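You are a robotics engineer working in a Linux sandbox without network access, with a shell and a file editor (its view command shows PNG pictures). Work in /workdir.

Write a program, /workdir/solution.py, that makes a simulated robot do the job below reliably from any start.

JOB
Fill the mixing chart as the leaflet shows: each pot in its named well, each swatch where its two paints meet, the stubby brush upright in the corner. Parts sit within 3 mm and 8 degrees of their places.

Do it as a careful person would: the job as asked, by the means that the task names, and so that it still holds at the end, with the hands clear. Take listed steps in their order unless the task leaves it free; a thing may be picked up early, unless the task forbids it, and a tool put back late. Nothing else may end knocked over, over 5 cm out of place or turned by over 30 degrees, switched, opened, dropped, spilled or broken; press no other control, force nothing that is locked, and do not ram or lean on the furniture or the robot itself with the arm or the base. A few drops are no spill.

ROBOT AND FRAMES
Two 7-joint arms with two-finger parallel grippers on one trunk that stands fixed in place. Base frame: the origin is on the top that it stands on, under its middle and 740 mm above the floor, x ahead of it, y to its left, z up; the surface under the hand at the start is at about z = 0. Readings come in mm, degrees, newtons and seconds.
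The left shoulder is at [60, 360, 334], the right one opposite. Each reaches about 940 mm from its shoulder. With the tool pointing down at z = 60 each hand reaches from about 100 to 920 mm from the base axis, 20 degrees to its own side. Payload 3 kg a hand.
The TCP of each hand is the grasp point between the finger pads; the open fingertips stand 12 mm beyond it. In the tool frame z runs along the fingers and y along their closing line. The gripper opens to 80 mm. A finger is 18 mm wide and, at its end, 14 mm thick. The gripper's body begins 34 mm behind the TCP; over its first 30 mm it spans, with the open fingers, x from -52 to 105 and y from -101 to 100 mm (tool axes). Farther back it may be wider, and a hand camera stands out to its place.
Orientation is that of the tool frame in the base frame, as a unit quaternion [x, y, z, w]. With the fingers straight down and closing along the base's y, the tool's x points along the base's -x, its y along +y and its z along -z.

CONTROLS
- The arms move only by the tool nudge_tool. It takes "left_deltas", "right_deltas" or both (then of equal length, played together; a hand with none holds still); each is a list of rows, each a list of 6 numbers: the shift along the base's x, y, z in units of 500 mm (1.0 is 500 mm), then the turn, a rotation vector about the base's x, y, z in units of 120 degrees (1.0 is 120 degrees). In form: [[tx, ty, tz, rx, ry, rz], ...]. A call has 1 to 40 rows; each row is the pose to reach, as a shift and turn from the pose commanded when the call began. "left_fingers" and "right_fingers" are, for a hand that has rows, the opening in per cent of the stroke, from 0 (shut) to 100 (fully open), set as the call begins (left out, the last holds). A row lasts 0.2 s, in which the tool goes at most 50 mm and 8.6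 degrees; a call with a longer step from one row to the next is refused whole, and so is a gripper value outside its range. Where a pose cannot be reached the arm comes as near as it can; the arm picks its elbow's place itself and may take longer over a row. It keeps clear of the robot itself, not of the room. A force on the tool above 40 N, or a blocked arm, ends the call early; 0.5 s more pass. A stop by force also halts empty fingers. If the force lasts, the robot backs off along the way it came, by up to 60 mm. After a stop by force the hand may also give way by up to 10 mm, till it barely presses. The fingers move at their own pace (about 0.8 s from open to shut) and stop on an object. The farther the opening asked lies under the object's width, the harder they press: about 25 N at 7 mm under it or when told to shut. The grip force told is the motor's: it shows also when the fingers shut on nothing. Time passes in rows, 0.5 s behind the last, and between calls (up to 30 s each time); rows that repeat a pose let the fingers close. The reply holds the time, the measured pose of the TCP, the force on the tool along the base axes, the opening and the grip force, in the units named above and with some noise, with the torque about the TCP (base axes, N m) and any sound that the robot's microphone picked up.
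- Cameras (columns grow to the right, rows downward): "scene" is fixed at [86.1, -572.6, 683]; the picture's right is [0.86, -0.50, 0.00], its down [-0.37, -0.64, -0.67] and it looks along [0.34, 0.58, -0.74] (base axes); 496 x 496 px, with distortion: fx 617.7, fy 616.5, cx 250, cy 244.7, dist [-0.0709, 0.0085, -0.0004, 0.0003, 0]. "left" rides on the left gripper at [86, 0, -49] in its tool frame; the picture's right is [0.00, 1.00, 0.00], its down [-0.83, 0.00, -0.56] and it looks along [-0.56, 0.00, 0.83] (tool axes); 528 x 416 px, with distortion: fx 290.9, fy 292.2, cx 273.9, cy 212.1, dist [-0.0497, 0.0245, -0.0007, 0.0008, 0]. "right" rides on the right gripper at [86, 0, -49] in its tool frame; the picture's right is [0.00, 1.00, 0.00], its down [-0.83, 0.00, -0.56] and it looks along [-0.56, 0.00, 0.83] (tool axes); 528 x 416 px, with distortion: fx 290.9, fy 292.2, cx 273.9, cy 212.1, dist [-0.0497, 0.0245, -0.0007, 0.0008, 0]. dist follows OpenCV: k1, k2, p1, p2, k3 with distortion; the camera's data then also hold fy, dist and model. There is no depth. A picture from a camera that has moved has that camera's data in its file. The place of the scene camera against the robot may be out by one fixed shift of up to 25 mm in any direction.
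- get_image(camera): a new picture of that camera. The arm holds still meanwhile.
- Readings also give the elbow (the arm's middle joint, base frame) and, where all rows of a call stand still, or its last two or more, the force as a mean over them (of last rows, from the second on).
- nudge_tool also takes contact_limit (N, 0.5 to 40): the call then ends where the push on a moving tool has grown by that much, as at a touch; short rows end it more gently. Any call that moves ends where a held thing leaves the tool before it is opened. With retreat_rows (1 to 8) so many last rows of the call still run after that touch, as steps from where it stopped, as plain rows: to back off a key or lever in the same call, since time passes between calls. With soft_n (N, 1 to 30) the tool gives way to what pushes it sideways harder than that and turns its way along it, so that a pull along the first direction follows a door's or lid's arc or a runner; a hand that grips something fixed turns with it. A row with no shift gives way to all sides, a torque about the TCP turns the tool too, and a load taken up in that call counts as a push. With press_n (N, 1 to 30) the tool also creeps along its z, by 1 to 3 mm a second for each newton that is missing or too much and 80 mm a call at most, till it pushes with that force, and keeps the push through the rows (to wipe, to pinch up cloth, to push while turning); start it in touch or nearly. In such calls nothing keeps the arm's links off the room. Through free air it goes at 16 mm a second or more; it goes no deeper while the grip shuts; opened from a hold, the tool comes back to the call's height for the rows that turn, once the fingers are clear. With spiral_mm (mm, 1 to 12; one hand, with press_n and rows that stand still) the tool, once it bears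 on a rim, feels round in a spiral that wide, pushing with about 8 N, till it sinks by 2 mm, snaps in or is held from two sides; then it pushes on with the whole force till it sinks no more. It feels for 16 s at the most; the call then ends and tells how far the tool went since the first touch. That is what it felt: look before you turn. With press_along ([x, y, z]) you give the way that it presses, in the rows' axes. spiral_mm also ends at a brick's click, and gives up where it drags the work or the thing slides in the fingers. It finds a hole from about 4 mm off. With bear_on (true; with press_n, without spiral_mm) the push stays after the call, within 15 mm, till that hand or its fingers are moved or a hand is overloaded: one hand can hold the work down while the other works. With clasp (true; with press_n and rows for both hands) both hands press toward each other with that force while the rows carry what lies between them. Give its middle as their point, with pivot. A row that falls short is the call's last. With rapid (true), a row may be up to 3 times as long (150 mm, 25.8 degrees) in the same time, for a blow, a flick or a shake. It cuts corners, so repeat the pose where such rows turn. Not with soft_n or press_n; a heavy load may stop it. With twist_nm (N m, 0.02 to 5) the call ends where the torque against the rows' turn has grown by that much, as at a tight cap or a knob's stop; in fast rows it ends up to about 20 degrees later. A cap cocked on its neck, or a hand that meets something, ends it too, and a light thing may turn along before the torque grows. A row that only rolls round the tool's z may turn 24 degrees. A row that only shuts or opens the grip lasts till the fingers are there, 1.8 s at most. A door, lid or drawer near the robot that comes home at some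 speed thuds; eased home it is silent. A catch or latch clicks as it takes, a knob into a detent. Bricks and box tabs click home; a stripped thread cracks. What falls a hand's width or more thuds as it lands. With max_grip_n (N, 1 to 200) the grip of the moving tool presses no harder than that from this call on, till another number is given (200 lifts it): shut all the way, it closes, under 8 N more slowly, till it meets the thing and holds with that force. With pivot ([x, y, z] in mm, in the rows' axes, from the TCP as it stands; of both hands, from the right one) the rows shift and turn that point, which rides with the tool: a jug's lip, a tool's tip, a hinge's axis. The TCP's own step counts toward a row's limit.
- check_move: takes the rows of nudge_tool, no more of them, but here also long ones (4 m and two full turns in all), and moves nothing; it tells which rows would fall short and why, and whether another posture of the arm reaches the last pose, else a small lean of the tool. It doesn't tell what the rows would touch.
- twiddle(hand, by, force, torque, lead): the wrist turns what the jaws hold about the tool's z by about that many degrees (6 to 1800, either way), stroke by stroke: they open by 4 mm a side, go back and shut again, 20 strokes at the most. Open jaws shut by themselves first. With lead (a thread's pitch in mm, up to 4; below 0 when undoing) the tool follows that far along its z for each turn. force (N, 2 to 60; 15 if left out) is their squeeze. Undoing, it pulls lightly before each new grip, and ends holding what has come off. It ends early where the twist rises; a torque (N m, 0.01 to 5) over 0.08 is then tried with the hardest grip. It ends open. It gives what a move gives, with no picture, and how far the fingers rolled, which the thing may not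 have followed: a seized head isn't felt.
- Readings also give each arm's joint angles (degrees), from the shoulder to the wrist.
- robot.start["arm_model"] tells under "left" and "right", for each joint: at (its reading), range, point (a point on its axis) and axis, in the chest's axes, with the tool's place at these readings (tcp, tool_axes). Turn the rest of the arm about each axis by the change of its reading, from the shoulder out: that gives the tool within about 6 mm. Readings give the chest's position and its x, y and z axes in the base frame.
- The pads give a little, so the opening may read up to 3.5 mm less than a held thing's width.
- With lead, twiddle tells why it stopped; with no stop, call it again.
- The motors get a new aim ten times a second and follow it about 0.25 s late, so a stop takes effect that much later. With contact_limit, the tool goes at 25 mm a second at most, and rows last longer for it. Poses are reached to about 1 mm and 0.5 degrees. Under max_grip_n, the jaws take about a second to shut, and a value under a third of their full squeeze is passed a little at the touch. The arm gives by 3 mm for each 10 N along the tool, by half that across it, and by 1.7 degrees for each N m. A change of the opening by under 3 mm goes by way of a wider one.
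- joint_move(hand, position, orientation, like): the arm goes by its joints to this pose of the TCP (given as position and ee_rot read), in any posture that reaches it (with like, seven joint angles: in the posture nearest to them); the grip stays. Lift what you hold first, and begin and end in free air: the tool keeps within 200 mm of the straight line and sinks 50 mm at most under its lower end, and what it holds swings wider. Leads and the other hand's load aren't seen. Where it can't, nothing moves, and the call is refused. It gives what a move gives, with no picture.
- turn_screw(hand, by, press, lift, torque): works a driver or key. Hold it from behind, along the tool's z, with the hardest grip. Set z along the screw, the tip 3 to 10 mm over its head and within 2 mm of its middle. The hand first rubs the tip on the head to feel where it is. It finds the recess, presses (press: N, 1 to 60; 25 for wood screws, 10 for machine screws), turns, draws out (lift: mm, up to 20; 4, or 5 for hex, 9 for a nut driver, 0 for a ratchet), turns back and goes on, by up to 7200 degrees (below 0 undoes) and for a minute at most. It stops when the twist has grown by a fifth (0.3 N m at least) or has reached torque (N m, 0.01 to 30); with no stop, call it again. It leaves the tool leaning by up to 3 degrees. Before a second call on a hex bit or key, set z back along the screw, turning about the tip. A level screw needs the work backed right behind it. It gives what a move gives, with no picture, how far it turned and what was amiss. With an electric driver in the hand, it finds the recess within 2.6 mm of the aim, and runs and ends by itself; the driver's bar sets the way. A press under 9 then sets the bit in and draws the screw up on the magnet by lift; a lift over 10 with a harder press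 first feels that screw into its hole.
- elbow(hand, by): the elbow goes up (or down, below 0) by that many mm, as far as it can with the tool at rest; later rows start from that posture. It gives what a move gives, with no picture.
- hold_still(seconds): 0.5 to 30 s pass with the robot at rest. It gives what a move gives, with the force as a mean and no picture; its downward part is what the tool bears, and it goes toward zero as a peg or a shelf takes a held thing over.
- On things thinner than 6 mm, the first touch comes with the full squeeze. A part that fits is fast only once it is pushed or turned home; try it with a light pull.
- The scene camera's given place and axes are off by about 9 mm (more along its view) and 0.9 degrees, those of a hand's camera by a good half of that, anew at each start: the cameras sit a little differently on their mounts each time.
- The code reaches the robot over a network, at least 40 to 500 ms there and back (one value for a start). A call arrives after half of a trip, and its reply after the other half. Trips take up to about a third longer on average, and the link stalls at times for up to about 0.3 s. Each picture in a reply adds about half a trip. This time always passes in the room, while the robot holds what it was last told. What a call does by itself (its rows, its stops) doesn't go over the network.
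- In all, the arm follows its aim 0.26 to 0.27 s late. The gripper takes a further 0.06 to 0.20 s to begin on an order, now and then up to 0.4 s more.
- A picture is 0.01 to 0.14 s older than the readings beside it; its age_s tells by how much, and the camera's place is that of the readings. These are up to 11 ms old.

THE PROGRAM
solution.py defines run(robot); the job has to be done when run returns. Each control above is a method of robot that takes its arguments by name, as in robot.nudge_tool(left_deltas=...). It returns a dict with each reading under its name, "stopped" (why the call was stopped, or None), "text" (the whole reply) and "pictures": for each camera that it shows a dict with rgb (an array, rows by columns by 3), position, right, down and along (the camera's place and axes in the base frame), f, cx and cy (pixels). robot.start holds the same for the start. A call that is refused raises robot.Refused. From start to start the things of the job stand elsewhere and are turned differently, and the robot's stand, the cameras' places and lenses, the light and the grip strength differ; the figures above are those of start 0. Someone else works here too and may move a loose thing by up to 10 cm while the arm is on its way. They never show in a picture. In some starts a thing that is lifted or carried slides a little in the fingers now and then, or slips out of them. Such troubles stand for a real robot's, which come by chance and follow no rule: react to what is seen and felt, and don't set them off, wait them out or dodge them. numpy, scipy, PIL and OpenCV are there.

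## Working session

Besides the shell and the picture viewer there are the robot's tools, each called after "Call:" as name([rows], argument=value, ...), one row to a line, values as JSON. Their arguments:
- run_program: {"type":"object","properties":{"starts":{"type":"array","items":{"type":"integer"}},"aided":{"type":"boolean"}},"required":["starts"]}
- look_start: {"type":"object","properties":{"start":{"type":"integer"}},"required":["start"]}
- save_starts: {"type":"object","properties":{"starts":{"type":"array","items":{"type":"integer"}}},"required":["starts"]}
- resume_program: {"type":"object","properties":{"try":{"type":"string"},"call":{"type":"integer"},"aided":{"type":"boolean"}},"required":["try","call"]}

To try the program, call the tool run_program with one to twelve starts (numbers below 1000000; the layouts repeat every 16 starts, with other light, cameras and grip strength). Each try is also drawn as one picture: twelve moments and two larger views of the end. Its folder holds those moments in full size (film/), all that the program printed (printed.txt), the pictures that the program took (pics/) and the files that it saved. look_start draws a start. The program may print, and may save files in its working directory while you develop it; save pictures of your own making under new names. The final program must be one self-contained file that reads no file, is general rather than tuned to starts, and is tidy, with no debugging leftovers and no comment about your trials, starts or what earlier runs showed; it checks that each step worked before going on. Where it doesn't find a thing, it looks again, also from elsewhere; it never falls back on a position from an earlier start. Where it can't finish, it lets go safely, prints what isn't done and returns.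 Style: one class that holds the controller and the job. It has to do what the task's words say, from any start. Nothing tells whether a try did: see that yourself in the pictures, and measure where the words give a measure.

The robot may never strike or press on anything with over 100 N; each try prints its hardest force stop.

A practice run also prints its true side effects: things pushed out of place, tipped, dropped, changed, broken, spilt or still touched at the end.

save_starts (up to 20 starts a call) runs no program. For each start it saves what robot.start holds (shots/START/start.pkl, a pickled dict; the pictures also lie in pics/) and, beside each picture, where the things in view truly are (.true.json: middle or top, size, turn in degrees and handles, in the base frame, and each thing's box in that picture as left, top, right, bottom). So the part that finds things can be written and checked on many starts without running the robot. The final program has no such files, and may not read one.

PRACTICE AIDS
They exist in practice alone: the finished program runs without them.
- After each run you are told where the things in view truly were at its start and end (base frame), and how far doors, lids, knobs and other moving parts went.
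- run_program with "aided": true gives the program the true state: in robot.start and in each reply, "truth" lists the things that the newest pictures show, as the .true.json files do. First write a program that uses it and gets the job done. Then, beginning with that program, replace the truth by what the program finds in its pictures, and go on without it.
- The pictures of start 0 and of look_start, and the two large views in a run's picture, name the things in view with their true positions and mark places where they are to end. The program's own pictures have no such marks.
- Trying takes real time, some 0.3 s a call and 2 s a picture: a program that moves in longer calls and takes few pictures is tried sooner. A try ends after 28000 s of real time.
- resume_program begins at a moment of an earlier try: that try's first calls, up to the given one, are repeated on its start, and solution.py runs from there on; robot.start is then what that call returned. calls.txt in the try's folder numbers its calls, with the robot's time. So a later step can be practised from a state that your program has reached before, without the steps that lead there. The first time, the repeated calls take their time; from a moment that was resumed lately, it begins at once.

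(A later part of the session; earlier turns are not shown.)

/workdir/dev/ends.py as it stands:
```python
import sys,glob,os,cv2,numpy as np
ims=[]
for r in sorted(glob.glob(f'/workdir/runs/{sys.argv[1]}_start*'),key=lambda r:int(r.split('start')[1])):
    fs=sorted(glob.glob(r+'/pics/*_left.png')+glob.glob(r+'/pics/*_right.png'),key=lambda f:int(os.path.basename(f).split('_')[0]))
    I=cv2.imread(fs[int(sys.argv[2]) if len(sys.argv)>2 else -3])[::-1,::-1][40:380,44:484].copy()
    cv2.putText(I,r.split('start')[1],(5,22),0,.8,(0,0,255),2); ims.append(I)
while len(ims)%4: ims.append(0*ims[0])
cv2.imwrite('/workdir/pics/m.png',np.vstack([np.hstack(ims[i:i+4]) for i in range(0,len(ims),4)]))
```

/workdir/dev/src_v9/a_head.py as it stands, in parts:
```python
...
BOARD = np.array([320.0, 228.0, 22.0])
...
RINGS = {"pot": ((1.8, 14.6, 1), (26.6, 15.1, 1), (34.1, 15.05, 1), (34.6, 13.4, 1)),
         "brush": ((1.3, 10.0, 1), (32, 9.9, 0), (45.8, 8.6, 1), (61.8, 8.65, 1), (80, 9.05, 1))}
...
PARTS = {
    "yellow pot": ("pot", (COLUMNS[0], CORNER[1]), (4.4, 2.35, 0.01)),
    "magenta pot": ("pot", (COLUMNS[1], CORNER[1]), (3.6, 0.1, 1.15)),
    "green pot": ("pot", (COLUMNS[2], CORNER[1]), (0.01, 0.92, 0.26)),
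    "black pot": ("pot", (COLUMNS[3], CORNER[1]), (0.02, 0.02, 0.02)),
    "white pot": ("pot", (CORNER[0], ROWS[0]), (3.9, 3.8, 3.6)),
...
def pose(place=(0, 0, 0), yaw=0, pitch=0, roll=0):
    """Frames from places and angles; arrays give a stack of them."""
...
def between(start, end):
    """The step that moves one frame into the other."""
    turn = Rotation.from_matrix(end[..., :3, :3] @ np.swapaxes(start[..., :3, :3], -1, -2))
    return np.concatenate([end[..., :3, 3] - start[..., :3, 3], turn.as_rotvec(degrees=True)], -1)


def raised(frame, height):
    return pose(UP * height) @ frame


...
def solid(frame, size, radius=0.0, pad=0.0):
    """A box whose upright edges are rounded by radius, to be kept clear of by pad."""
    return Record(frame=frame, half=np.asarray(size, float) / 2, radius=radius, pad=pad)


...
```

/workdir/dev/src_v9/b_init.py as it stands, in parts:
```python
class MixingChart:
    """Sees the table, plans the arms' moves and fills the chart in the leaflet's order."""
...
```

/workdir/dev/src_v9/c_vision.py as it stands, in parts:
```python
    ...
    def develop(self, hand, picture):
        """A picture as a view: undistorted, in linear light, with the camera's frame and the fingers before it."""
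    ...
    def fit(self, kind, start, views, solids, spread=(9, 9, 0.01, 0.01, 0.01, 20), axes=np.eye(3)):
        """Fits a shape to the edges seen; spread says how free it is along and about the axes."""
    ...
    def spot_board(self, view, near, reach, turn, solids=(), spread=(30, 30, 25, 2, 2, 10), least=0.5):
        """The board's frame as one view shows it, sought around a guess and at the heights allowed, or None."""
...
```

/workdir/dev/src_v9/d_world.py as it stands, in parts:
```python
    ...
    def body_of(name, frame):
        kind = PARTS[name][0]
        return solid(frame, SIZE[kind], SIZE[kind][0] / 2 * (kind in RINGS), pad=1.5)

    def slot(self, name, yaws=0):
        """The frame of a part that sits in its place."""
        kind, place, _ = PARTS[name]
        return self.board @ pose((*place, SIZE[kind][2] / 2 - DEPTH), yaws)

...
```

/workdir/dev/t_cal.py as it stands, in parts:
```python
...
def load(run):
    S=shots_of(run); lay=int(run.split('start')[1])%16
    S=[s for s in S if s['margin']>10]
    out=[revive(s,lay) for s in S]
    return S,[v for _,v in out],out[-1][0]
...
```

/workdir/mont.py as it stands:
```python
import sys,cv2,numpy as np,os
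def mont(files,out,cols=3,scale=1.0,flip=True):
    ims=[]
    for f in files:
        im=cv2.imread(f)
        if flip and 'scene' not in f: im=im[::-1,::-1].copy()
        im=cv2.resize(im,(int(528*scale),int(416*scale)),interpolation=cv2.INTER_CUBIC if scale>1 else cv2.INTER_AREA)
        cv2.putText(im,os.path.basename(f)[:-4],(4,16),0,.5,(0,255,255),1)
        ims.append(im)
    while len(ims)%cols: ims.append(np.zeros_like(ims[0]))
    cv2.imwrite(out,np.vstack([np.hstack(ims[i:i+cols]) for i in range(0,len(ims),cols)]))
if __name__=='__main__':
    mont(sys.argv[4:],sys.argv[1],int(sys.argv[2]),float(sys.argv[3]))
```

View /workdir/runs/027_start188/film.png

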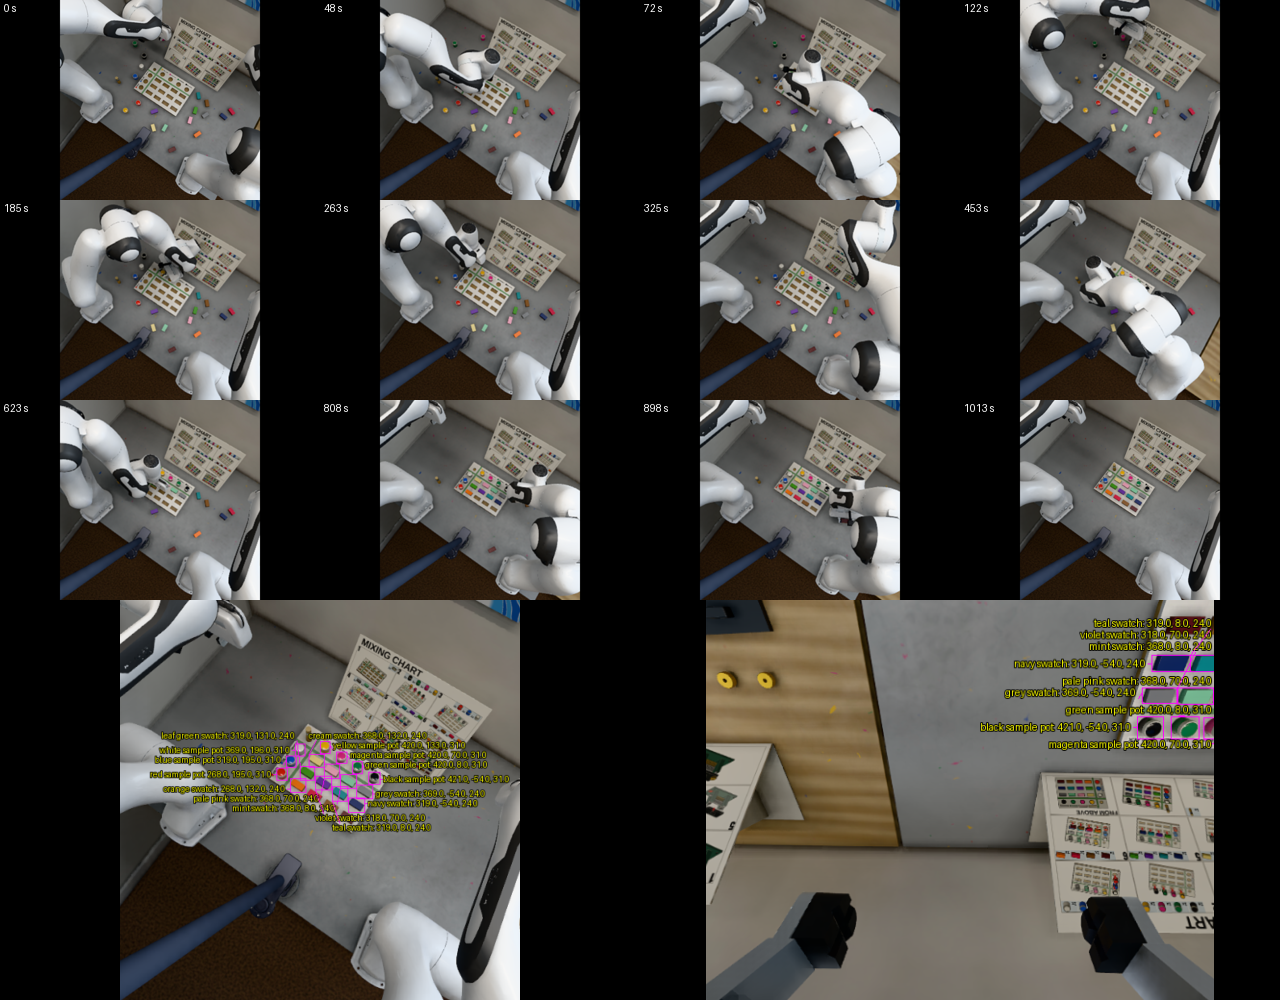

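```bash
cd /workdir && cat > dev/measure.py <<'E'
exec(open('/workdir/dev/vt.py').read())
import os,json
for r in sorted(glob.glob(f'/workdir/runs/{sys.argv[1]}_start*')):
    n=int(r.split('start')[1])
    J=MixingChart(Record(Refused=KeyError,start=pickle.load(open(f'/workdir/shots/{n%16}/start.pkl','rb'))))
    fs=sorted(glob.glob(r+'/pics/*_left.png')+glob.glob(r+'/pics/*_right.png'),key=lambda f:int(os.path.basename(f).split('_')[0]))
    def tcp(f):
        d=json.load(open(f[:-3]+'json')); M=pose(d['position']); M[:3,:3]=np.c_[d['right'],d['down'],d['along']]; return d,M@inv(J.camera)
    def view(f,w):
        d,T=tcp(f); d['rgb']=cv2.imread(f)[:,:,::-1].copy(); h='left' if 'left' in f else 'right'
        J.state.update({h+'_position':T[:3,3],h+'_ee_rot':Rotation.from_matrix(T[:3,:3]).as_quat(),h+'_width':w}); return J.develop(h,d)
    def align(v):
        for reach in (32,8):
            s=J.spot_board(v,J.board,reach,2,list(bodies.values()),least=0.2); v.frame=J.board@inv(s)@v.frame
        return v
    V=[view(f,80) for f in fs[-3:]]
    e,a=V[0].frame[:3,3],V[0].frame[:3,2]; J.board=pose(e+a*(22-e[2])/a[2],-90)
    bodies={k:J.body_of(k,J.slot(k)) for k in PARTS}
    V=[align(v) for v in V]; out=[]
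    for k in list(PARTS)[-4:]:
        f=next(f for f in fs[-4::-1] if norm((tcp(f)[1]-J.slot(k))[:3,3]*(1,1,.15))<25)
        F,s=J.fit(PARTS[k][0],J.slot(k),V+[align(view(f,35))],[b for o,b in bodies.items() if o!=k]+[solid(raised(J.board,-11),BOARD)],(9,9,9,15,15,20))
        L=inv(J.slot(k))@F; ang=np.degrees(np.arccos(min(1,L[2,2]))) if PARTS[k][0] in RINGS else norm(between(pose(),L)[3:])
        out.append((norm(L[:3,3]),ang,s))
    A=np.array(out); print(n,'mm',A[:,0].round(1),'deg',A[:,1].round(1),'sup',A[:,2])
E
python3 dev/measure.py 027
```

```text
183 mm [0.9 0.8 0.7 0.5] deg [3.1 1.7 0.9 0.1] sup [0.75 0.73 0.81 0.74]
184 mm [1.2 0.5 1.3 0.7] deg [1.  0.6 4.8 0.4] sup [0.74 0.71 0.62 0.59]
185 mm [0.9 0.2 1.  0.2] deg [3.5 0.9 0.9 0.2] sup [0.64 0.7  0.63 0.67]
186 mm [0.9 0.3 0.8 0.7] deg [3.1 1.3 2.4 0.1] sup [0.65 0.66 0.55 0.68]
187 mm [1.2 0.8 1.2 0.4] deg [1.3 0.2 0.7 0.2] sup [0.69 0.69 0.65 0.69]
188 mm [0.9 0.4 0.8 0.7] deg [1.2 1.  1.  0.1] sup [0.77 0.72 0.75 0.74]
189 mm [0.6 0.7 0.8 0.3] deg [1.6 0.9 1.4 0.2] sup [0.75 0.69 0.74 0.74]
190 mm [0.9 0.7 2.1 0.8] deg [3.  2.3 4.9 0.2] sup [0.69 0.54 0.68 0.54]
191 mm [0.9 0.5 1.1 1.1] deg [1.6 1.2 0.7 0.2] sup [0.68 0.7  0.61 0.68]
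192 mm [1.1 0.7 0.2 0.2] deg [2.7 0.8 0.8 0.1] sup [0.76 0.78 0.81 0.75]
193 mm [0.8 0.7 1.5 0.7] deg [2.8 1.4 1.6 0.1] sup [0.74 0.7  0.73 0.75]
194 mm [1.2 1.3 0.5 0.7] deg [2.6 2.4 3.2 0.2] sup [0.67 0.7  0.62 0.68]
```

Call:
run_program(starts=[195,196,197,198,199,200,201,202,211,212,213,214])

```text
start 195: the program ran to its end; ended at 1127 s after 586 calls; force stops 0; side effects: none; picture: runs/028_start195/film.png
truly, at the start (base frame, mm): yellow sample pot middle [319.0, 410.0, 17.0], turned -165.0 degrees; magenta sample pot middle [576.0, 388.0, 17.0], turned -171.0 degrees; green sample pot middle [201.0, 430.0, 17.0], turned 126.0 degrees; black sample pot middle [298.0, 354.0, 17.0], turned 47.0 degrees; white sample pot middle [449.0, 372.0, 17.0], turned 12.0 degrees; blue sample pot middle [221.0, 285.0, 17.0], turned 45.0 degrees; red sample pot middle [359.0, 296.0, 17.0], turned -131.0 degrees; cream swatch middle [256.0, -155.0, 10.0], turned -131.0 degrees; pale pink swatch middle [110.0, 65.0, 10.0], turned 47.0 degrees; mint swatch middle [209.0, -335.0, 10.0], turned 28.0 degrees; grey swatch middle [453.0, 95.0, 10.0], turned -43.0 degrees; leaf green swatch middle [332.0, -183.0, 10.0], turned 53.0 degrees; violet swatch middle [476.0, -338.0, 10.0], turned 119.0 degrees; teal swatch middle [381.0, -249.0, 10.0], turned -104.0 degrees; navy swatch middle [192.0, -212.0, 10.0], turned 98.0 degrees; orange swatch middle [345.0, -319.0, 10.0], turned 130.0 degrees
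truly, at the end (base frame, mm): yellow sample pot middle [371.0, 132.0, 31.0], turned 150.0 degrees; magenta sample pot middle [372.0, 70.0, 31.0], turned 144.0 degrees; green sample pot middle [370.0, 8.0, 31.0], turned 51.0 degrees; black sample pot middle [371.0, -55.0, 31.0], turned 17.0 degrees; white sample pot middle [319.0, 195.0, 31.0], turned 13.0 degrees; blue sample pot middle [269.0, 194.0, 31.0], turned -30.0 degrees; red sample pot middle [219.0, 195.0, 31.0], turned -116.0 degrees; cream swatch middle [319.0, 132.0, 24.0], turned -89.0 degrees; pale pink swatch middle [319.0, 70.0, 24.0], turned 90.0 degrees; mint swatch middle [319.0, 7.0, 24.0], turned -90.0 degrees; grey swatch middle [319.0, -55.0, 24.0], turned -90.0 degrees; leaf green swatch middle [269.0, 131.0, 24.0], turned 90.0 degrees; violet swatch middle [269.0, 69.0, 24.0], turned -90.0 degrees; teal swatch middle [269.0, 7.0, 24.0], turned -90.0 degrees; navy swatch middle [269.0, -54.0, 24.0], turned 90.0 degrees; orange swatch middle [219.0, 132.0, 24.0], turned 90.0 degrees
Trouble: the right arm refuses the way.
Trouble: the right arm refuses the way.
Trouble: not where it was: navy swatch.
The chart is complete.

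start 196: the program ran to its end; ended at 866 s after 491 calls; force stops 0; side effects: none; picture: runs/028_start196/film.png
truly, at the start (base frame, mm): yellow sample pot middle [156.0, 557.0, 17.0], turned -171.0 degrees; magenta sample pot middle [200.0, 483.0, 17.0], turned -27.0 degrees; green sample pot middle [309.0, 464.0, 17.0], turned -36.0 degrees; black sample pot middle [207.0, 579.0, 17.0], turned 172.0 degrees; white sample pot middle [398.0, 482.0, 17.0], turned 45.0 degrees; blue sample pot middle [307.0, 634.0, 17.0], turned -18.0 degrees; red sample pot middle [487.0, 550.0, 17.0], turned -162.0 degrees; cream swatch middle [259.0, -135.0, 10.0], turned 104.0 degrees; pale pink swatch middle [315.0, -314.0, 10.0], turned -139.0 degrees; mint swatch middle [160.0, -163.0, 10.0], turned 65.0 degrees; grey swatch middle [391.0, -109.0, 10.0], turned -136.0 degrees; leaf green swatch middle [188.0, -9.0, 10.0], turned 176.0 degrees; violet swatch middle [289.0, -43.0, 10.0], turned 146.0 degrees; teal swatch middle [439.0, -38.0, 10.0], turned -170.0 degrees; navy swatch middle [525.0, -83.0, 10.0], turned -86.0 degrees; orange swatch middle [225.0, -226.0, 10.0], turned 133.0 degrees
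truly, at the end (base frame, mm): yellow sample pot middle [421.0, 232.0, 31.0], turned 113.0 degrees; magenta sample pot middle [420.0, 170.0, 31.0], turned -102.0 degrees; green sample pot middle [421.0, 108.0, 31.0], turned -96.0 degrees; black sample pot middle [421.0, 46.0, 31.0], turned 82.0 degrees; white sample pot middle [369.0, 296.0, 31.0], turned 16.0 degrees; blue sample pot middle [319.0, 295.0, 31.0], turned -47.0 degrees; red sample pot middle [269.0, 296.0, 31.0], turned 153.0 degrees; cream swatch middle [369.0, 232.0, 24.0], turned 90.0 degrees; pale pink swatch middle [369.0, 170.0, 24.0], turned -90.0 degrees; mint swatch middle [369.0, 108.0, 24.0], turned 90.0 degrees; grey swatch middle [369.0, 46.0, 24.0], turned -90.0 degrees; leaf green swatch middle [319.0, 232.0, 24.0], turned 90.0 degrees; violet swatch middle [319.0, 170.0, 24.0], turned -90.0 degrees; teal swatch middle [319.0, 108.0, 24.0], turned -90.0 degrees; navy swatch middle [319.0, 46.0, 24.0], turned -90.0 degrees; orange swatch middle [269.0, 232.0, 24.0], turned 90.0 degrees
Trouble: not where it was: crimson swatch.
The chart is complete.

start 197: the program ran to its end; ended at 927 s after 574 calls; force stops 0; side effects: none; picture: runs/028_start197/film.png
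truly, at the start (base frame, mm): yellow sample pot middle [411.0, 387.0, 17.0], turned -154.0 degrees; magenta sample pot middle [185.0, 271.0, 17.0], turned 53.0 degrees; green sample pot middle [212.0, 410.0, 17.0], turned 144.0 degrees; black sample pot middle [292.0, 367.0, 17.0], turned -46.0 degrees; white sample pot middle [508.0, 276.0, 17.0], turned -77.0 degrees; blue sample pot middle [488.0, 350.0, 17.0], turned -24.0 degrees; red sample pot middle [589.0, 376.0, 17.0], turned 150.0 degrees; cream swatch middle [489.0, -201.0, 10.0], turned 180.0 degrees; pale pink swatch middle [240.0, -221.0, 10.0], turned -171.0 degrees; mint swatch middle [380.0, -86.0, 10.0], turned 6.0 degrees; grey swatch middle [448.0, -306.0, 10.0], turned 61.0 degrees; leaf green swatch middle [282.0, -99.0, 10.0], turned 61.0 degrees; violet swatch middle [239.0, -359.0, 10.0], turned -69.0 degrees; teal swatch middle [435.0, -418.0, 10.0], turned -166.0 degrees; navy swatch middle [298.0, -309.0, 10.0], turned -51.0 degrees; orange swatch middle [148.0, -42.0, 10.0], turned -145.0 degrees
truly, at the end (base frame, mm): yellow sample pot middle [421.0, 182.0, 31.0], turned 175.0 degrees; magenta sample pot middle [421.0, 120.0, 31.0], turned 37.0 degrees; green sample pot middle [421.0, 58.0, 31.0], turned 99.0 degrees; black sample pot middle [421.0, -5.0, 31.0], turned -76.0 degrees; white sample pot middle [369.0, 244.0, 31.0], turned -62.0 degrees; blue sample pot middle [319.0, 245.0, 31.0], turned -9.0 degrees; red sample pot middle [268.0, 244.0, 31.0], turned 75.0 degrees; cream swatch middle [369.0, 181.0, 24.0], turned -90.0 degrees; pale pink swatch middle [369.0, 119.0, 24.0], turned -90.0 degrees; mint swatch middle [369.0, 57.0, 24.0], turned 90.0 degrees; grey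 swatch middle [369.0, -5.0, 24.0], turned 90.0 degrees; leaf green swatch middle [318.0, 181.0, 24.0], turned 90.0 degrees; violet swatch middle [319.0, 119.0, 24.0], turned -90.0 degrees; teal swatch middle [319.0, 57.0, 24.0], turned -90.0 degrees; navy swatch middle [319.0, -5.0, 24.0], turned -90.0 degrees; orange swatch middle [268.0, 182.0, 24.0], turned -90.0 degrees
Trouble: the right arm refuses the way.
Trouble: the mint swatch slipped out of the fingers.
The chart is complete.

start 198: the program ran to its end; ended at 927 s after 546 calls; force stops 0; side effects: none; picture: runs/028_start198/film.png
truly, at the start (base frame, mm): yellow sample pot middle [512.0, 381.0, 17.0], turned -148.0 degrees; magenta sample pot middle [497.0, 71.0, 17.0], turned 177.0 degrees; green sample pot middle [373.0, 368.0, 17.0], turned 18.0 degrees; black sample pot middle [286.0, 447.0, 17.0], turned -39.0 degrees; white sample pot middle [427.0, 516.0, 17.0], turned 162.0 degrees; blue sample pot middle [165.0, 205.0, 17.0], turned 105.0 degrees; red sample pot middle [235.0, 340.0, 17.0], turned 107.0 degrees; cream swatch middle [255.0, -251.0, 10.0], turned -71.0 degrees; pale pink swatch middle [482.0, -358.0, 10.0], turned -37.0 degrees; mint swatch middle [362.0, -233.0, 10.0], turned -116.0 degrees; grey swatch middle [452.0, -220.0, 10.0], turned 105.0 degrees; leaf green swatch middle [627.0, -215.0, 10.0], turned 99.0 degrees; violet swatch middle [421.0, -277.0, 10.0], turned 15.0 degrees; teal swatch middle [275.0, -187.0, 10.0], turned 25.0 degrees; navy swatch middle [102.0, -33.0, 10.0], turned -120.0 degrees; orange swatch middle [302.0, -309.0, 10.0], turned 5.0 degrees
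truly, at the end (base frame, mm): yellow sample pot middle [421.0, 132.0, 31.0], turned -178.0 degrees; magenta sample pot middle [421.0, 69.0, 31.0], turned 177.0 degrees; green sample pot middle [422.0, 8.0, 31.0], turned 3.0 degrees; black sample pot middle [421.0, -54.0, 31.0], turned -99.0 degrees; white sample pot middle [369.0, 195.0, 31.0], turned 117.0 degrees; blue sample pot middle [320.0, 195.0, 31.0], turned 90.0 degrees; red sample pot middle [269.0, 195.0, 31.0], turned 137.0 degrees; cream swatch middle [369.0, 132.0, 24.0], turned -90.0 degrees; pale pink swatch middle [369.0, 70.0, 24.0], turned 90.0 degrees; mint swatch middle [369.0, 8.0, 24.0], turned -90.0 degrees; grey swatch middle [369.0, -54.0, 24.0], turned 90.0 degrees; leaf green swatch middle [319.0, 131.0, 24.0], turned 90.0 degrees; violet swatch middle [319.0, 69.0, 24.0], turned 90.0 degrees; teal swatch middle [319.0, 8.0, 24.0], turned 90.0 degrees; navy swatch middle [319.0, -54.0, 24.0], turned 90.0 degrees; orange swatch middle [269.0, 132.0, 24.0], turned 90.0 degrees
Trouble: the right arm refuses the way.
The chart is complete.

start 199: the program ran to its end; ended at 1844 s after 839 calls; force stops 0; side effects: none; picture: runs/028_start199/film.png
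truly, at the start (base frame, mm): yellow sample pot middle [502.0, 225.0, 17.0], turned 48.0 degrees; magenta sample pot middle [393.0, 384.0, 17.0], turned -68.0 degrees; green sample pot middle [377.0, 475.0, 17.0], turned 4.0 degrees; black sample pot middle [286.0, 434.0, 17.0], turned 96.0 degrees; white sample pot middle [483.0, 541.0, 17.0], turned 3.0 degrees; blue sample pot middle [282.0, 545.0, 17.0], turned -67.0 degrees; red sample pot middle [425.0, 554.0, 17.0], turned 156.0 degrees; cream swatch middle [431.0, -194.0, 10.0], turned -52.0 degrees; pale pink swatch middle [159.0, 238.0, 10.0], turned 131.0 degrees; mint swatch middle [223.0, -43.0, 10.0], turned -103.0 degrees; grey swatch middle [309.0, -105.0, 10.0], turned -112.0 degrees; leaf green swatch middle [617.0, -167.0, 10.0], turned 72.0 degrees; violet swatch middle [150.0, 67.0, 10.0], turned -106.0 degrees; teal swatch middle [504.0, -92.0, 10.0], turned -177.0 degrees; navy swatch middle [105.0, -144.0, 10.0], turned -179.0 degrees; orange swatch middle [311.0, -275.0, 10.0], turned -7.0 degrees
truly, at the end (base frame, mm): yellow sample pot middle [421.0, 232.0, 31.0], turned 48.0 degrees; magenta sample pot middle [422.0, 170.0, 31.0], turned -102.0 degrees; green sample pot middle [422.0, 108.0, 31.0], turned -56.0 degrees; black sample pot middle [421.0, 46.0, 31.0], turned -66.0 degrees; white sample pot middle [368.0, 295.0, 31.0], turned -27.0 degrees; blue sample pot middle [327.0, 785.0, 14.0], turned -89.0 degrees; red sample pot middle [269.0, 295.0, 31.0], turned 111.0 degrees; cream swatch middle [369.0, 232.0, 24.0], turned -89.0 degrees; pale pink swatch middle [369.0, 170.0, 24.0], turned 90.0 degrees; mint swatch middle [369.0, 108.0, 24.0], turned -90.0 degrees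; grey swatch middle [369.0, 46.0, 24.0], turned -90.0 degrees; leaf green swatch middle [319.0, 232.0, 24.0], turned 90.0 degrees; violet swatch middle [319.0, 170.0, 24.0], turned -90.0 degrees; teal swatch middle [319.0, 108.0, 24.0], turned -90.0 degrees; navy swatch middle [319.0, 46.0, 24.0], turned 90.0 degrees; orange swatch middle [269.0, 232.0, 24.0], turned -90.0 degrees
Trouble: the black pot slipped out of the fingers.
Trouble: the black pot slipped out of the fingers.
Trouble: the blue pot slipped out of the fingers.
Trouble: the left arm refuses the way.
Not in place: blue pot.

start 200: the program ran to its end; ended at 1072 s after 603 calls; force stops 0; side effects: none; picture: runs/028_start200/film.png
truly, at the start (base frame, mm): yellow sample pot middle [178.0, 182.0, 17.0], turned -34.0 degrees; magenta sample pot middle [453.0, 267.0, 17.0], turned 77.0 degrees; green sample pot middle [428.0, 437.0, 17.0], turned 35.0 degrees; black sample pot middle [273.0, 351.0, 17.0], turned 110.0 degrees; white sample pot middle [549.0, 271.0, 17.0], turned -107.0 degrees; blue sample pot middle [263.0, 416.0, 17.0], turned 3.0 degrees; red sample pot middle [340.0, 283.0, 17.0], turned 101.0 degrees; cream swatch middle [125.0, -239.0, 10.0], turned 88.0 degrees; pale pink swatch middle [171.0, 4.0, 10.0], turned 44.0 degrees; mint swatch middle [470.0, -430.0, 10.0], turned 76.0 degrees; grey swatch middle [586.0, -261.0, 10.0], turned -39.0 degrees; leaf green swatch middle [401.0, -370.0, 10.0], turned -83.0 degrees; violet swatch middle [264.0, -185.0, 10.0], turned 8.0 degrees; teal swatch middle [516.0, -222.0, 10.0], turned 9.0 degrees; navy swatch middle [259.0, -508.0, 10.0], turned -76.0 degrees; orange swatch middle [160.0, -163.0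, 10.0], turned -92.0 degrees
truly, at the end (base frame, mm): yellow sample pot middle [421.0, 82.0, 31.0], turned -64.0 degrees; magenta sample pot middle [421.0, 20.0, 31.0], turned 46.0 degrees; green sample pot middle [421.0, -41.0, 31.0], turned -26.0 degrees; black sample pot middle [421.0, -103.0, 31.0], turned 65.0 degrees; white sample pot middle [370.0, 146.0, 31.0], turned -136.0 degrees; blue sample pot middle [320.0, 146.0, 31.0], turned -87.0 degrees; red sample pot middle [268.0, 145.0, 31.0], turned 100.0 degrees; cream swatch middle [369.0, 82.0, 24.0], turned 90.0 degrees; pale pink swatch middle [369.0, 20.0, 24.0], turned 90.0 degrees; mint swatch middle [369.0, -42.0, 24.0], turned 90.0 degrees; grey swatch middle [369.0, -103.0, 24.0], turned -90.0 degrees; leaf green swatch middle [319.0, 82.0, 24.0], turned -90.0 degrees; violet swatch middle [319.0, 21.0, 24.0], turned 90.0 degrees; teal swatch middle [319.0, -42.0, 24.0], turned 90.0 degrees; navy swatch middle [319.0, -103.0, 24.0], turned 90.0 degrees; orange swatch middle [269.0, 82.0, 24.0], turned -90.0 degrees
Trouble: the fingers got no hold of the grey swatch.
The chart is complete.

start 201: the program ran to its end; ended at 882 s after 526 calls; force stops 0; side effects: none; picture: runs/028_start201/film.png
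truly, at the start (base frame, mm): yellow sample pot middle [111.0, 239.0, 17.0], turned 110.0 degrees; magenta sample pot middle [184.0, 324.0, 17.0], turned -120.0 degrees; green sample pot middle [516.0, 225.0, 17.0], turned -17.0 degrees; black sample pot middle [317.0, 561.0, 17.0], turned -66.0 degrees; white sample pot middle [439.0, 414.0, 17.0], turned -174.0 degrees; blue sample pot middle [289.0, 425.0, 17.0], turned 116.0 degrees; cream swatch middle [204.0, -196.0, 10.0], turned 123.0 degrees; pale pink swatch middle [363.0, -48.0, 10.0], turned -132.0 degrees; mint swatch middle [503.0, -76.0, 10.0], turned -63.0 degrees; grey swatch middle [235.0, -301.0, 10.0], turned 78.0 degrees; leaf green swatch middle [300.0, -241.0, 10.0], turned -29.0 degrees; violet swatch middle [448.0, -331.0, 10.0], turned -176.0 degrees; teal swatch middle [393.0, -233.0, 10.0], turned -81.0 degrees; navy swatch middle [527.0, -186.0, 10.0], turned -109.0 degrees; orange swatch middle [462.0, -216.0, 10.0], turned -160.0 degrees; crimson swatch middle [310.0, -114.0, 10.0], turned 105.0 degrees
truly, at the end (base frame, mm): yellow sample pot middle [421.0, 232.0, 31.0], turned 140.0 degrees; magenta sample pot middle [421.0, 170.0, 31.0], turned -135.0 degrees; green sample pot middle [421.0, 108.0, 31.0], turned -33.0 degrees; black sample pot middle [421.0, 45.0, 31.0], turned -141.0 degrees; white sample pot middle [369.0, 294.0, 31.0], turned -143.0 degrees; blue sample pot middle [320.0, 295.0, 31.0], turned 87.0 degrees; red sample pot middle [269.0, 294.0, 31.0], turned -31.0 degrees; cream swatch middle [369.0, 232.0, 24.0], turned 90.0 degrees; pale pink swatch middle [369.0, 170.0, 24.0], turned -90.0 degrees; mint swatch middle [369.0, 108.0, 24.0], turned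 -90.0 degrees; grey swatch middle [369.0, 46.0, 24.0], turned -90.0 degrees; leaf green swatch middle [319.0, 232.0, 24.0], turned -90.0 degrees; violet swatch middle [319.0, 170.0, 24.0], turned -90.0 degrees; teal swatch middle [319.0, 108.0, 24.0], turned -90.0 degrees; navy swatch middle [319.0, 45.0, 24.0], turned -90.0 degrees; orange swatch middle [269.0, 232.0, 24.0], turned -90.0 degrees
Trouble: the fingers got no hold of the mint swatch.
The chart is complete.

start 202: the program ran to its end; ended at 995 s after 574 calls; force stops 0; side effects: none; picture: runs/028_start202/film.png
truly, at the start (base frame, mm): yellow sample pot middle [275.0, 535.0, 17.0], turned 74.0 degrees; magenta sample pot middle [488.0, 647.0, 17.0], turned -65.0 degrees; green sample pot middle [466.0, 499.0, 17.0], turned -92.0 degrees; white sample pot middle [238.0, 604.0, 17.0], turned -19.0 degrees; blue sample pot middle [403.0, 442.0, 17.0], turned 166.0 degrees; red sample pot middle [363.0, 387.0, 17.0], turned 40.0 degrees; cream swatch middle [182.0, 3.0, 10.0], turned -165.0 degrees; pale pink swatch middle [102.0, -54.0, 10.0], turned -14.0 degrees; mint swatch middle [369.0, -206.0, 10.0], turned -153.0 degrees; grey swatch middle [512.0, -192.0, 10.0], turned -106.0 degrees; leaf green swatch middle [498.0, -93.0, 10.0], turned 117.0 degrees; violet swatch middle [265.0, -70.0, 10.0], turned 121.0 degrees; teal swatch middle [352.0, -52.0, 10.0], turned 177.0 degrees; navy swatch middle [41.0, -149.0, 10.0], turned -49.0 degrees; orange swatch middle [360.0, -289.0, 10.0], turned 171.0 degrees; crimson swatch middle [328.0, -343.0, 10.0], turned 99.0 degrees
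truly, at the end (base frame, mm): yellow sample pot middle [421.0, 232.0, 31.0], turned 14.0 degrees; magenta sample pot middle [422.0, 171.0, 31.0], turned -125.0 degrees; green sample pot middle [422.0, 109.0, 31.0], turned -152.0 degrees; black sample pot middle [422.0, 47.0, 31.0], turned 154.0 degrees; white sample pot middle [368.0, 295.0, 31.0], turned -79.0 degrees; blue sample pot middle [319.0, 295.0, 31.0], turned 135.0 degrees; red sample pot middle [269.0, 294.0, 31.0], turned 11.0 degrees; cream swatch middle [369.0, 232.0, 24.0], turned 90.0 degrees; pale pink swatch middle [369.0, 170.0, 24.0], turned -90.0 degrees; mint swatch middle [369.0, 109.0, 24.0], turned -90.0 degrees; grey swatch middle [369.0, 47.0, 24.0], turned -90.0 degrees; leaf green swatch middle [319.0, 232.0, 24.0], turned 90.0 degrees; violet swatch middle [319.0, 170.0, 24.0], turned 90.0 degrees; teal swatch middle [319.0, 108.0, 24.0], turned -90.0 degrees; navy swatch middle [319.0, 46.0, 24.0], turned 90.0 degrees; orange swatch middle [269.0, 233.0, 24.0], turned -90.0 degrees
Trouble: no clear way for the arm.
Trouble: no clear way for the arm.
Trouble: the left arm refuses the way.
Trouble: no clear way for the arm.
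Trouble: the fingers got no hold of the crimson swatch.
The chart is complete.

start 211: the program ran to its end; ended at 1020 s after 591 calls; force stops 0; side effects: none; picture: runs/028_start211/film.png
truly, at the start (base frame, mm): yellow sample pot middle [319.0, 410.0, 17.0], turned -165.0 degrees; magenta sample pot middle [576.0, 388.0, 17.0], turned -171.0 degrees; black sample pot middle [298.0, 354.0, 17.0], turned 47.0 degrees; white sample pot middle [449.0, 372.0, 17.0], turned 12.0 degrees; blue sample pot middle [221.0, 285.0, 17.0], turned 45.0 degrees; red sample pot middle [359.0, 296.0, 17.0], turned -131.0 degrees; cream swatch middle [256.0, -155.0, 10.0], turned -131.0 degrees; pale pink swatch middle [110.0, 65.0, 10.0], turned 47.0 degrees; mint swatch middle [209.0, -335.0, 10.0], turned 28.0 degrees; grey swatch middle [453.0, 95.0, 10.0], turned -43.0 degrees; leaf green swatch middle [332.0, -183.0, 10.0], turned 53.0 degrees; violet swatch middle [476.0, -338.0, 10.0], turned 119.0 degrees; teal swatch middle [381.0, -249.0, 10.0], turned -104.0 degrees; navy swatch middle [192.0, -212.0, 10.0], turned 98.0 degrees; orange swatch middle [345.0, -319.0, 10.0], turned 130.0 degrees; crimson swatch middle [314.0, -249.0, 10.0], turned 48.0 degrees
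truly, at the end (base frame, mm): yellow sample pot middle [370.0, 131.0, 31.0], turned 150.0 degrees; magenta sample pot middle [371.0, 69.0, 31.0], turned 144.0 degrees; green sample pot middle [370.0, 7.0, 31.0], turned 50.0 degrees; black sample pot middle [370.0, -55.0, 31.0], turned 2.0 degrees; white sample pot middle [319.0, 195.0, 31.0], turned 12.0 degrees; blue sample pot middle [269.0, 194.0, 31.0], turned -31.0 degrees; red sample pot middle [218.0, 195.0, 31.0], turned -116.0 degrees; cream swatch middle [318.0, 131.0, 24.0], turned -90.0 degrees; pale pink swatch middle [318.0, 69.0, 24.0], turned 90.0 degrees; mint swatch middle [318.0, 7.0, 24.0], turned -90.0 degrees; grey swatch middle [318.0, -55.0, 24.0], turned -90.0 degrees; leaf green swatch middle [268.0, 131.0, 24.0], turned 90.0 degrees; violet swatch middle [268.0, 70.0, 24.0], turned -90.0 degrees; teal swatch middle [268.0, 7.0, 24.0], turned -90.0 degrees; navy swatch middle [267.0, -54.0, 24.0], turned 90.0 degrees; orange swatch middle [218.0, 132.0, 24.0], turned 90.0 degrees
Trouble: the fingers got no hold of the black pot.
Trouble: the right arm refuses the way.
Trouble: the right arm refuses the way.
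Trouble: not where it was: pale pink swatch.
The chart is complete.

start 212: the program ran to its end; ended at 865 s after 472 calls; force stops 0; side effects: none; picture: runs/028_start212/film.png
truly, at the start (base frame, mm): yellow sample pot middle [156.0, 557.0, 17.0], turned -171.0 degrees; magenta sample pot middle [200.0, 483.0, 17.0], turned -27.0 degrees; green sample pot middle [309.0, 464.0, 17.0], turned -36.0 degrees; black sample pot middle [207.0, 579.0, 17.0], turned 172.0 degrees; white sample pot middle [398.0, 482.0, 17.0], turned 45.0 degrees; blue sample pot middle [307.0, 634.0, 17.0], turned -18.0 degrees; red sample pot middle [487.0, 550.0, 17.0], turned -162.0 degrees; cream swatch middle [258.0, -135.0, 10.0], turned 104.0 degrees; pale pink swatch middle [315.0, -314.0, 10.0], turned -139.0 degrees; mint swatch middle [160.0, -163.0, 10.0], turned 65.0 degrees; grey swatch middle [391.0, -109.0, 10.0], turned -136.0 degrees; leaf green swatch middle [188.0, -9.0, 10.0], turned 176.0 degrees; violet swatch middle [289.0, -43.0, 10.0], turned 145.0 degrees; teal swatch middle [439.0, -38.0, 10.0], turned -170.0 degrees; navy swatch middle [525.0, -84.0, 10.0], turned -86.0 degrees; orange swatch middle [225.0, -226.0, 10.0], turned 133.0 degrees
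truly, at the end (base frame, mm): yellow sample pot middle [421.0, 232.0, 31.0], turned 113.0 degrees; magenta sample pot middle [421.0, 170.0, 31.0], turned -102.0 degrees; green sample pot middle [421.0, 108.0, 31.0], turned -97.0 degrees; black sample pot middle [421.0, 46.0, 31.0], turned 67.0 degrees; white sample pot middle [368.0, 295.0, 31.0], turned 15.0 degrees; blue sample pot middle [319.0, 295.0, 31.0], turned -47.0 degrees; red sample pot middle [269.0, 295.0, 31.0], turned 153.0 degrees; cream swatch middle [369.0, 232.0, 24.0], turned 90.0 degrees; pale pink swatch middle [369.0, 170.0, 24.0], turned -90.0 degrees; mint swatch middle [369.0, 107.0, 24.0], turned 90.0 degrees; grey swatch middle [368.0, 46.0, 24.0], turned -90.0 degrees; leaf green swatch middle [319.0, 232.0, 24.0], turned 90.0 degrees; violet swatch middle [319.0, 169.0, 24.0], turned -90.0 degrees; teal swatch middle [319.0, 108.0, 24.0], turned -90.0 degrees; navy swatch middle [319.0, 46.0, 24.0], turned -90.0 degrees; orange swatch middle [269.0, 232.0, 24.0], turned 90.0 degrees
The chart is complete.

start 213: the program ran to its end; ended at 939 s after 571 calls; force stops 0; side effects: none; picture: runs/028_start213/film.png
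truly, at the start (base frame, mm): yellow sample pot middle [411.0, 386.0, 17.0], turned -155.0 degrees; magenta sample pot middle [185.0, 271.0, 17.0], turned 53.0 degrees; green sample pot middle [212.0, 409.0, 17.0], turned 144.0 degrees; black sample pot middle [292.0, 367.0, 17.0], turned -46.0 degrees; white sample pot middle [508.0, 276.0, 17.0], turned -77.0 degrees; blue sample pot middle [488.0, 350.0, 17.0], turned -24.0 degrees; red sample pot middle [589.0, 376.0, 17.0], turned 150.0 degrees; cream swatch middle [489.0, -201.0, 10.0], turned 180.0 degrees; pale pink swatch middle [240.0, -221.0, 10.0], turned -171.0 degrees; mint swatch middle [380.0, -86.0, 10.0], turned 6.0 degrees; grey swatch middle [448.0, -306.0, 10.0], turned 61.0 degrees; leaf green swatch middle [282.0, -99.0, 10.0], turned 61.0 degrees; violet swatch middle [239.0, -359.0, 10.0], turned -69.0 degrees; teal swatch middle [435.0, -418.0, 10.0], turned -166.0 degrees; navy swatch middle [298.0, -309.0, 10.0], turned -51.0 degrees; orange swatch middle [148.0, -42.0, 10.0], turned -145.0 degrees
truly, at the end (base frame, mm): yellow sample pot middle [421.0, 182.0, 31.0], turned 175.0 degrees; magenta sample pot middle [421.0, 120.0, 31.0], turned 37.0 degrees; green sample pot middle [422.0, 58.0, 31.0], turned 99.0 degrees; black sample pot middle [422.0, -3.0, 31.0], turned -76.0 degrees; white sample pot middle [369.0, 245.0, 31.0], turned -62.0 degrees; blue sample pot middle [319.0, 245.0, 31.0], turned -9.0 degrees; red sample pot middle [268.0, 244.0, 31.0], turned 75.0 degrees; cream swatch middle [369.0, 182.0, 24.0], turned -90.0 degrees; pale pink swatch middle [369.0, 119.0, 24.0], turned -90.0 degrees; mint swatch middle [369.0, 57.0, 24.0], turned 90.0 degrees; grey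 swatch middle [369.0, -5.0, 24.0], turned 90.0 degrees; leaf green swatch middle [320.0, 182.0, 24.0], turned 90.0 degrees; violet swatch middle [319.0, 120.0, 24.0], turned -90.0 degrees; teal swatch middle [319.0, 57.0, 24.0], turned -90.0 degrees; navy swatch middle [319.0, -4.0, 24.0], turned -90.0 degrees; orange swatch middle [269.0, 182.0, 24.0], turned -90.0 degrees
Trouble: the right arm refuses the way.
Trouble: the crimson swatch slipped out of the fingers.
Trouble: not where it was: crimson swatch.
The chart is complete.

start 214: the program ran to its end; ended at 1235 s after 752 calls; force stops 0; side effects: none; picture: runs/028_start214/film.png
truly, at the start (base frame, mm): yellow sample pot middle [512.0, 381.0, 17.0], turned -148.0 degrees; magenta sample pot middle [497.0, 71.0, 17.0], turned 177.0 degrees; green sample pot middle [373.0, 368.0, 17.0], turned 18.0 degrees; black sample pot middle [286.0, 447.0, 17.0], turned -39.0 degrees; white sample pot middle [427.0, 516.0, 17.0], turned 162.0 degrees; blue sample pot middle [165.0, 205.0, 17.0], turned 105.0 degrees; red sample pot middle [235.0, 340.0, 17.0], turned 107.0 degrees; cream swatch middle [255.0, -251.0, 10.0], turned -71.0 degrees; pale pink swatch middle [482.0, -358.0, 10.0], turned -37.0 degrees; mint swatch middle [362.0, -233.0, 10.0], turned -116.0 degrees; grey swatch middle [452.0, -220.0, 10.0], turned 105.0 degrees; leaf green swatch middle [627.0, -215.0, 10.0], turned 99.0 degrees; violet swatch middle [421.0, -277.0, 10.0], turned 15.0 degrees; teal swatch middle [275.0, -187.0, 10.0], turned 25.0 degrees; navy swatch middle [102.0, -33.0, 10.0], turned -120.0 degrees; orange swatch middle [302.0, -309.0, 10.0], turned 5.0 degrees
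truly, at the end (base frame, mm): yellow sample pot middle [421.0, 132.0, 31.0], turned -178.0 degrees; magenta sample pot middle [421.0, 70.0, 31.0], turned 177.0 degrees; green sample pot middle [421.0, 8.0, 31.0], turned 153.0 degrees; black sample pot middle [421.0, -55.0, 31.0], turned -99.0 degrees; white sample pot middle [368.0, 195.0, 31.0], turned -129.0 degrees; blue sample pot middle [318.0, 195.0, 31.0], turned 105.0 degrees; red sample pot middle [269.0, 195.0, 31.0], turned 137.0 degrees; cream swatch middle [369.0, 132.0, 24.0], turned -90.0 degrees; pale pink swatch middle [369.0, 70.0, 24.0], turned 90.0 degrees; mint swatch middle [369.0, 8.0, 24.0], turned -90.0 degrees; grey swatch middle [368.0, -54.0, 24.0], turned 90.0 degrees; leaf green swatch middle [318.0, 132.0, 24.0], turned 90.0 degrees; violet swatch middle [319.0, 70.0, 24.0], turned 90.0 degrees; teal swatch middle [318.0, 8.0, 24.0], turned 90.0 degrees; navy swatch middle [318.0, -54.0, 24.0], turned 90.0 degrees; orange swatch middle [269.0, 132.0, 24.0], turned 90.0 degrees
Trouble: the green pot slipped out of the fingers.
Trouble: the white pot slipped out of the fingers.
Trouble: the right arm refuses the way.
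Trouble: the pale pink swatch slipped out of the fingers.
The chart is complete.
```

```bash
cd /workdir && cp solution.py dev/final_v9.py && cp -r runs/028_start199 keep/ && python3 dev/ends.py 028 && python3 -c "
import cv2; I=cv2.imread('pics/m.png'); cv2.imwrite('pics/m.png',cv2.resize(I,None,fx=.7,fy=.7,interpolation=cv2.INTER_AREA))"; python3 dev/measure.py 028; python3 - <<'E'
import glob,json,os
for f in sorted(glob.glob('/workdir/runs/028_start199/pics/*_left.json'),key=lambda f:int(os.path.basename(f).split('_')[0])):
    d=json.load(open(f))
    if d['position'][1]>480: print(os.path.basename(f)[:-10],[round(x) for x in d['position']],end='; ')
E
```

```text
195 mm [1.1 0.5 0.9 0.6] deg [1.5 2.5 2.1 0.1] sup [0.74 0.7  0.73 0.75]
196 mm [0.9 0.7 1.8 0.4] deg [5.1 1.1 4.6 0.2] sup [0.69 0.76 0.74 0.76]
197 mm [0.9 0.9 1.6 0.5] deg [3.  1.4 2.3 0.2] sup [0.72 0.7  0.67 0.74]
198 mm [0.8 1.3 0.7 0.3] deg [2.4 1.9 1.6 0.1] sup [0.79 0.66 0.76 0.77]
199 mm [1.1 1.2 1.8 0.7] deg [3.8 1.6 1.1 0.4] sup [0.66 0.7  0.73 0.6 ]
200 mm [1.1 0.9 1.3 0.6] deg [1.4 1.7 1.4 0.2] sup [0.72 0.7  0.75 0.73]
201 mm [0.5 0.8 0.8 0.2] deg [1.1 0.5 0.2 0.2] sup [0.81 0.76 0.74 0.76]
202 mm [0.5 0.4 0.9 0.9] deg [3.7 1.5 1.8 0.1] sup [0.73 0.75 0.74 0.73]
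211 mm [0.8 0.7 2.1 0.7] deg [2.5 2.3 2.8 0.1] sup [0.67 0.71 0.69 0.73]
212 mm [1.3 0.6 1.3 0.7] deg [1.7 1.6 1.9 0.3] sup [0.7  0.72 0.73 0.74]
213 mm [0.9 0.8 0.9 0.6] deg [3.7 0.8 1.7 0.6] sup [0.65 0.63 0.78 0.54]
214 mm [0.8 1.1 1.2 0.6] deg [1.6 1.7 1.2 0.2] sup [0.75 0.69 0.78 0.72]
094 [472, 564, 338]; 098 [229, 564, 338]; 188 [334, 571, 70]; 226 [325, 549, 202]; 231 [361, 580, 71]; 278 [576, 568, 79]; 305 [245, 510, 160]; 353 [220, 588, 130]; 360 [220, 589, 130]; 365 [282, 632, 228]; 368 [258, 535, 202]; 371 [215, 694, 202]; 375 [273, 633, 338]; 378 [236, 488, 300]; 382 [270, 702, 331]; 407 [426, 520, 328]; 410 [286, 564, 328]; 455 [458, 488, 327]; 458 [200, 564, 339]; 464 [394, 539, 169]; 833 [414, 564, 328]; 836 [287, 564, 328]; 888 [414, 564, 328]; 891 [287, 563, 327]; 
```

View /workdir/pics/m.png

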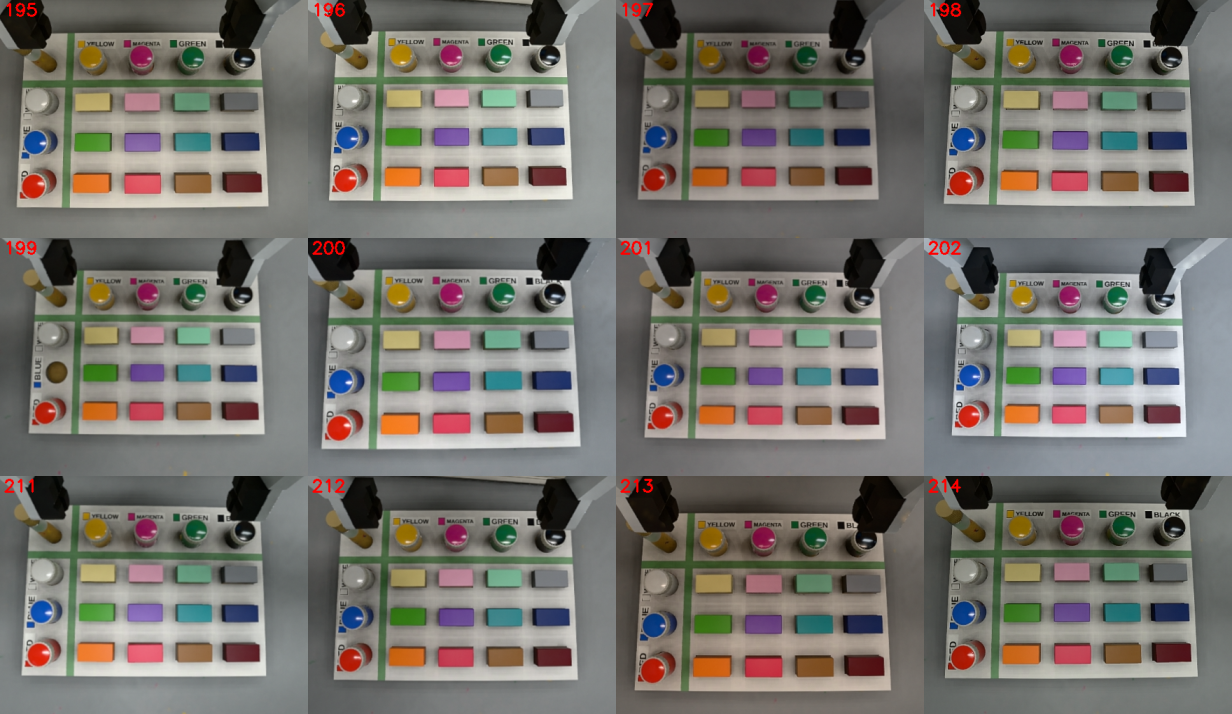

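```bash
cd /workdir && P=runs/028_start199/pics; python3 mont.py pics/m.png 3 0.85 $P/353_left.png $P/365_left.png $P/368_left.png $P/378_left.png $P/410_left.png $P/891_left.png; grep -h ROOM runs/023_start151/log.txt
```

```text
  15   46.1   155 ROOM [731. 760.] -421 [533. 162.   5.]
  49  102.8   313 ROOM [743. 761.] -423 [543. 169.   5.]
```

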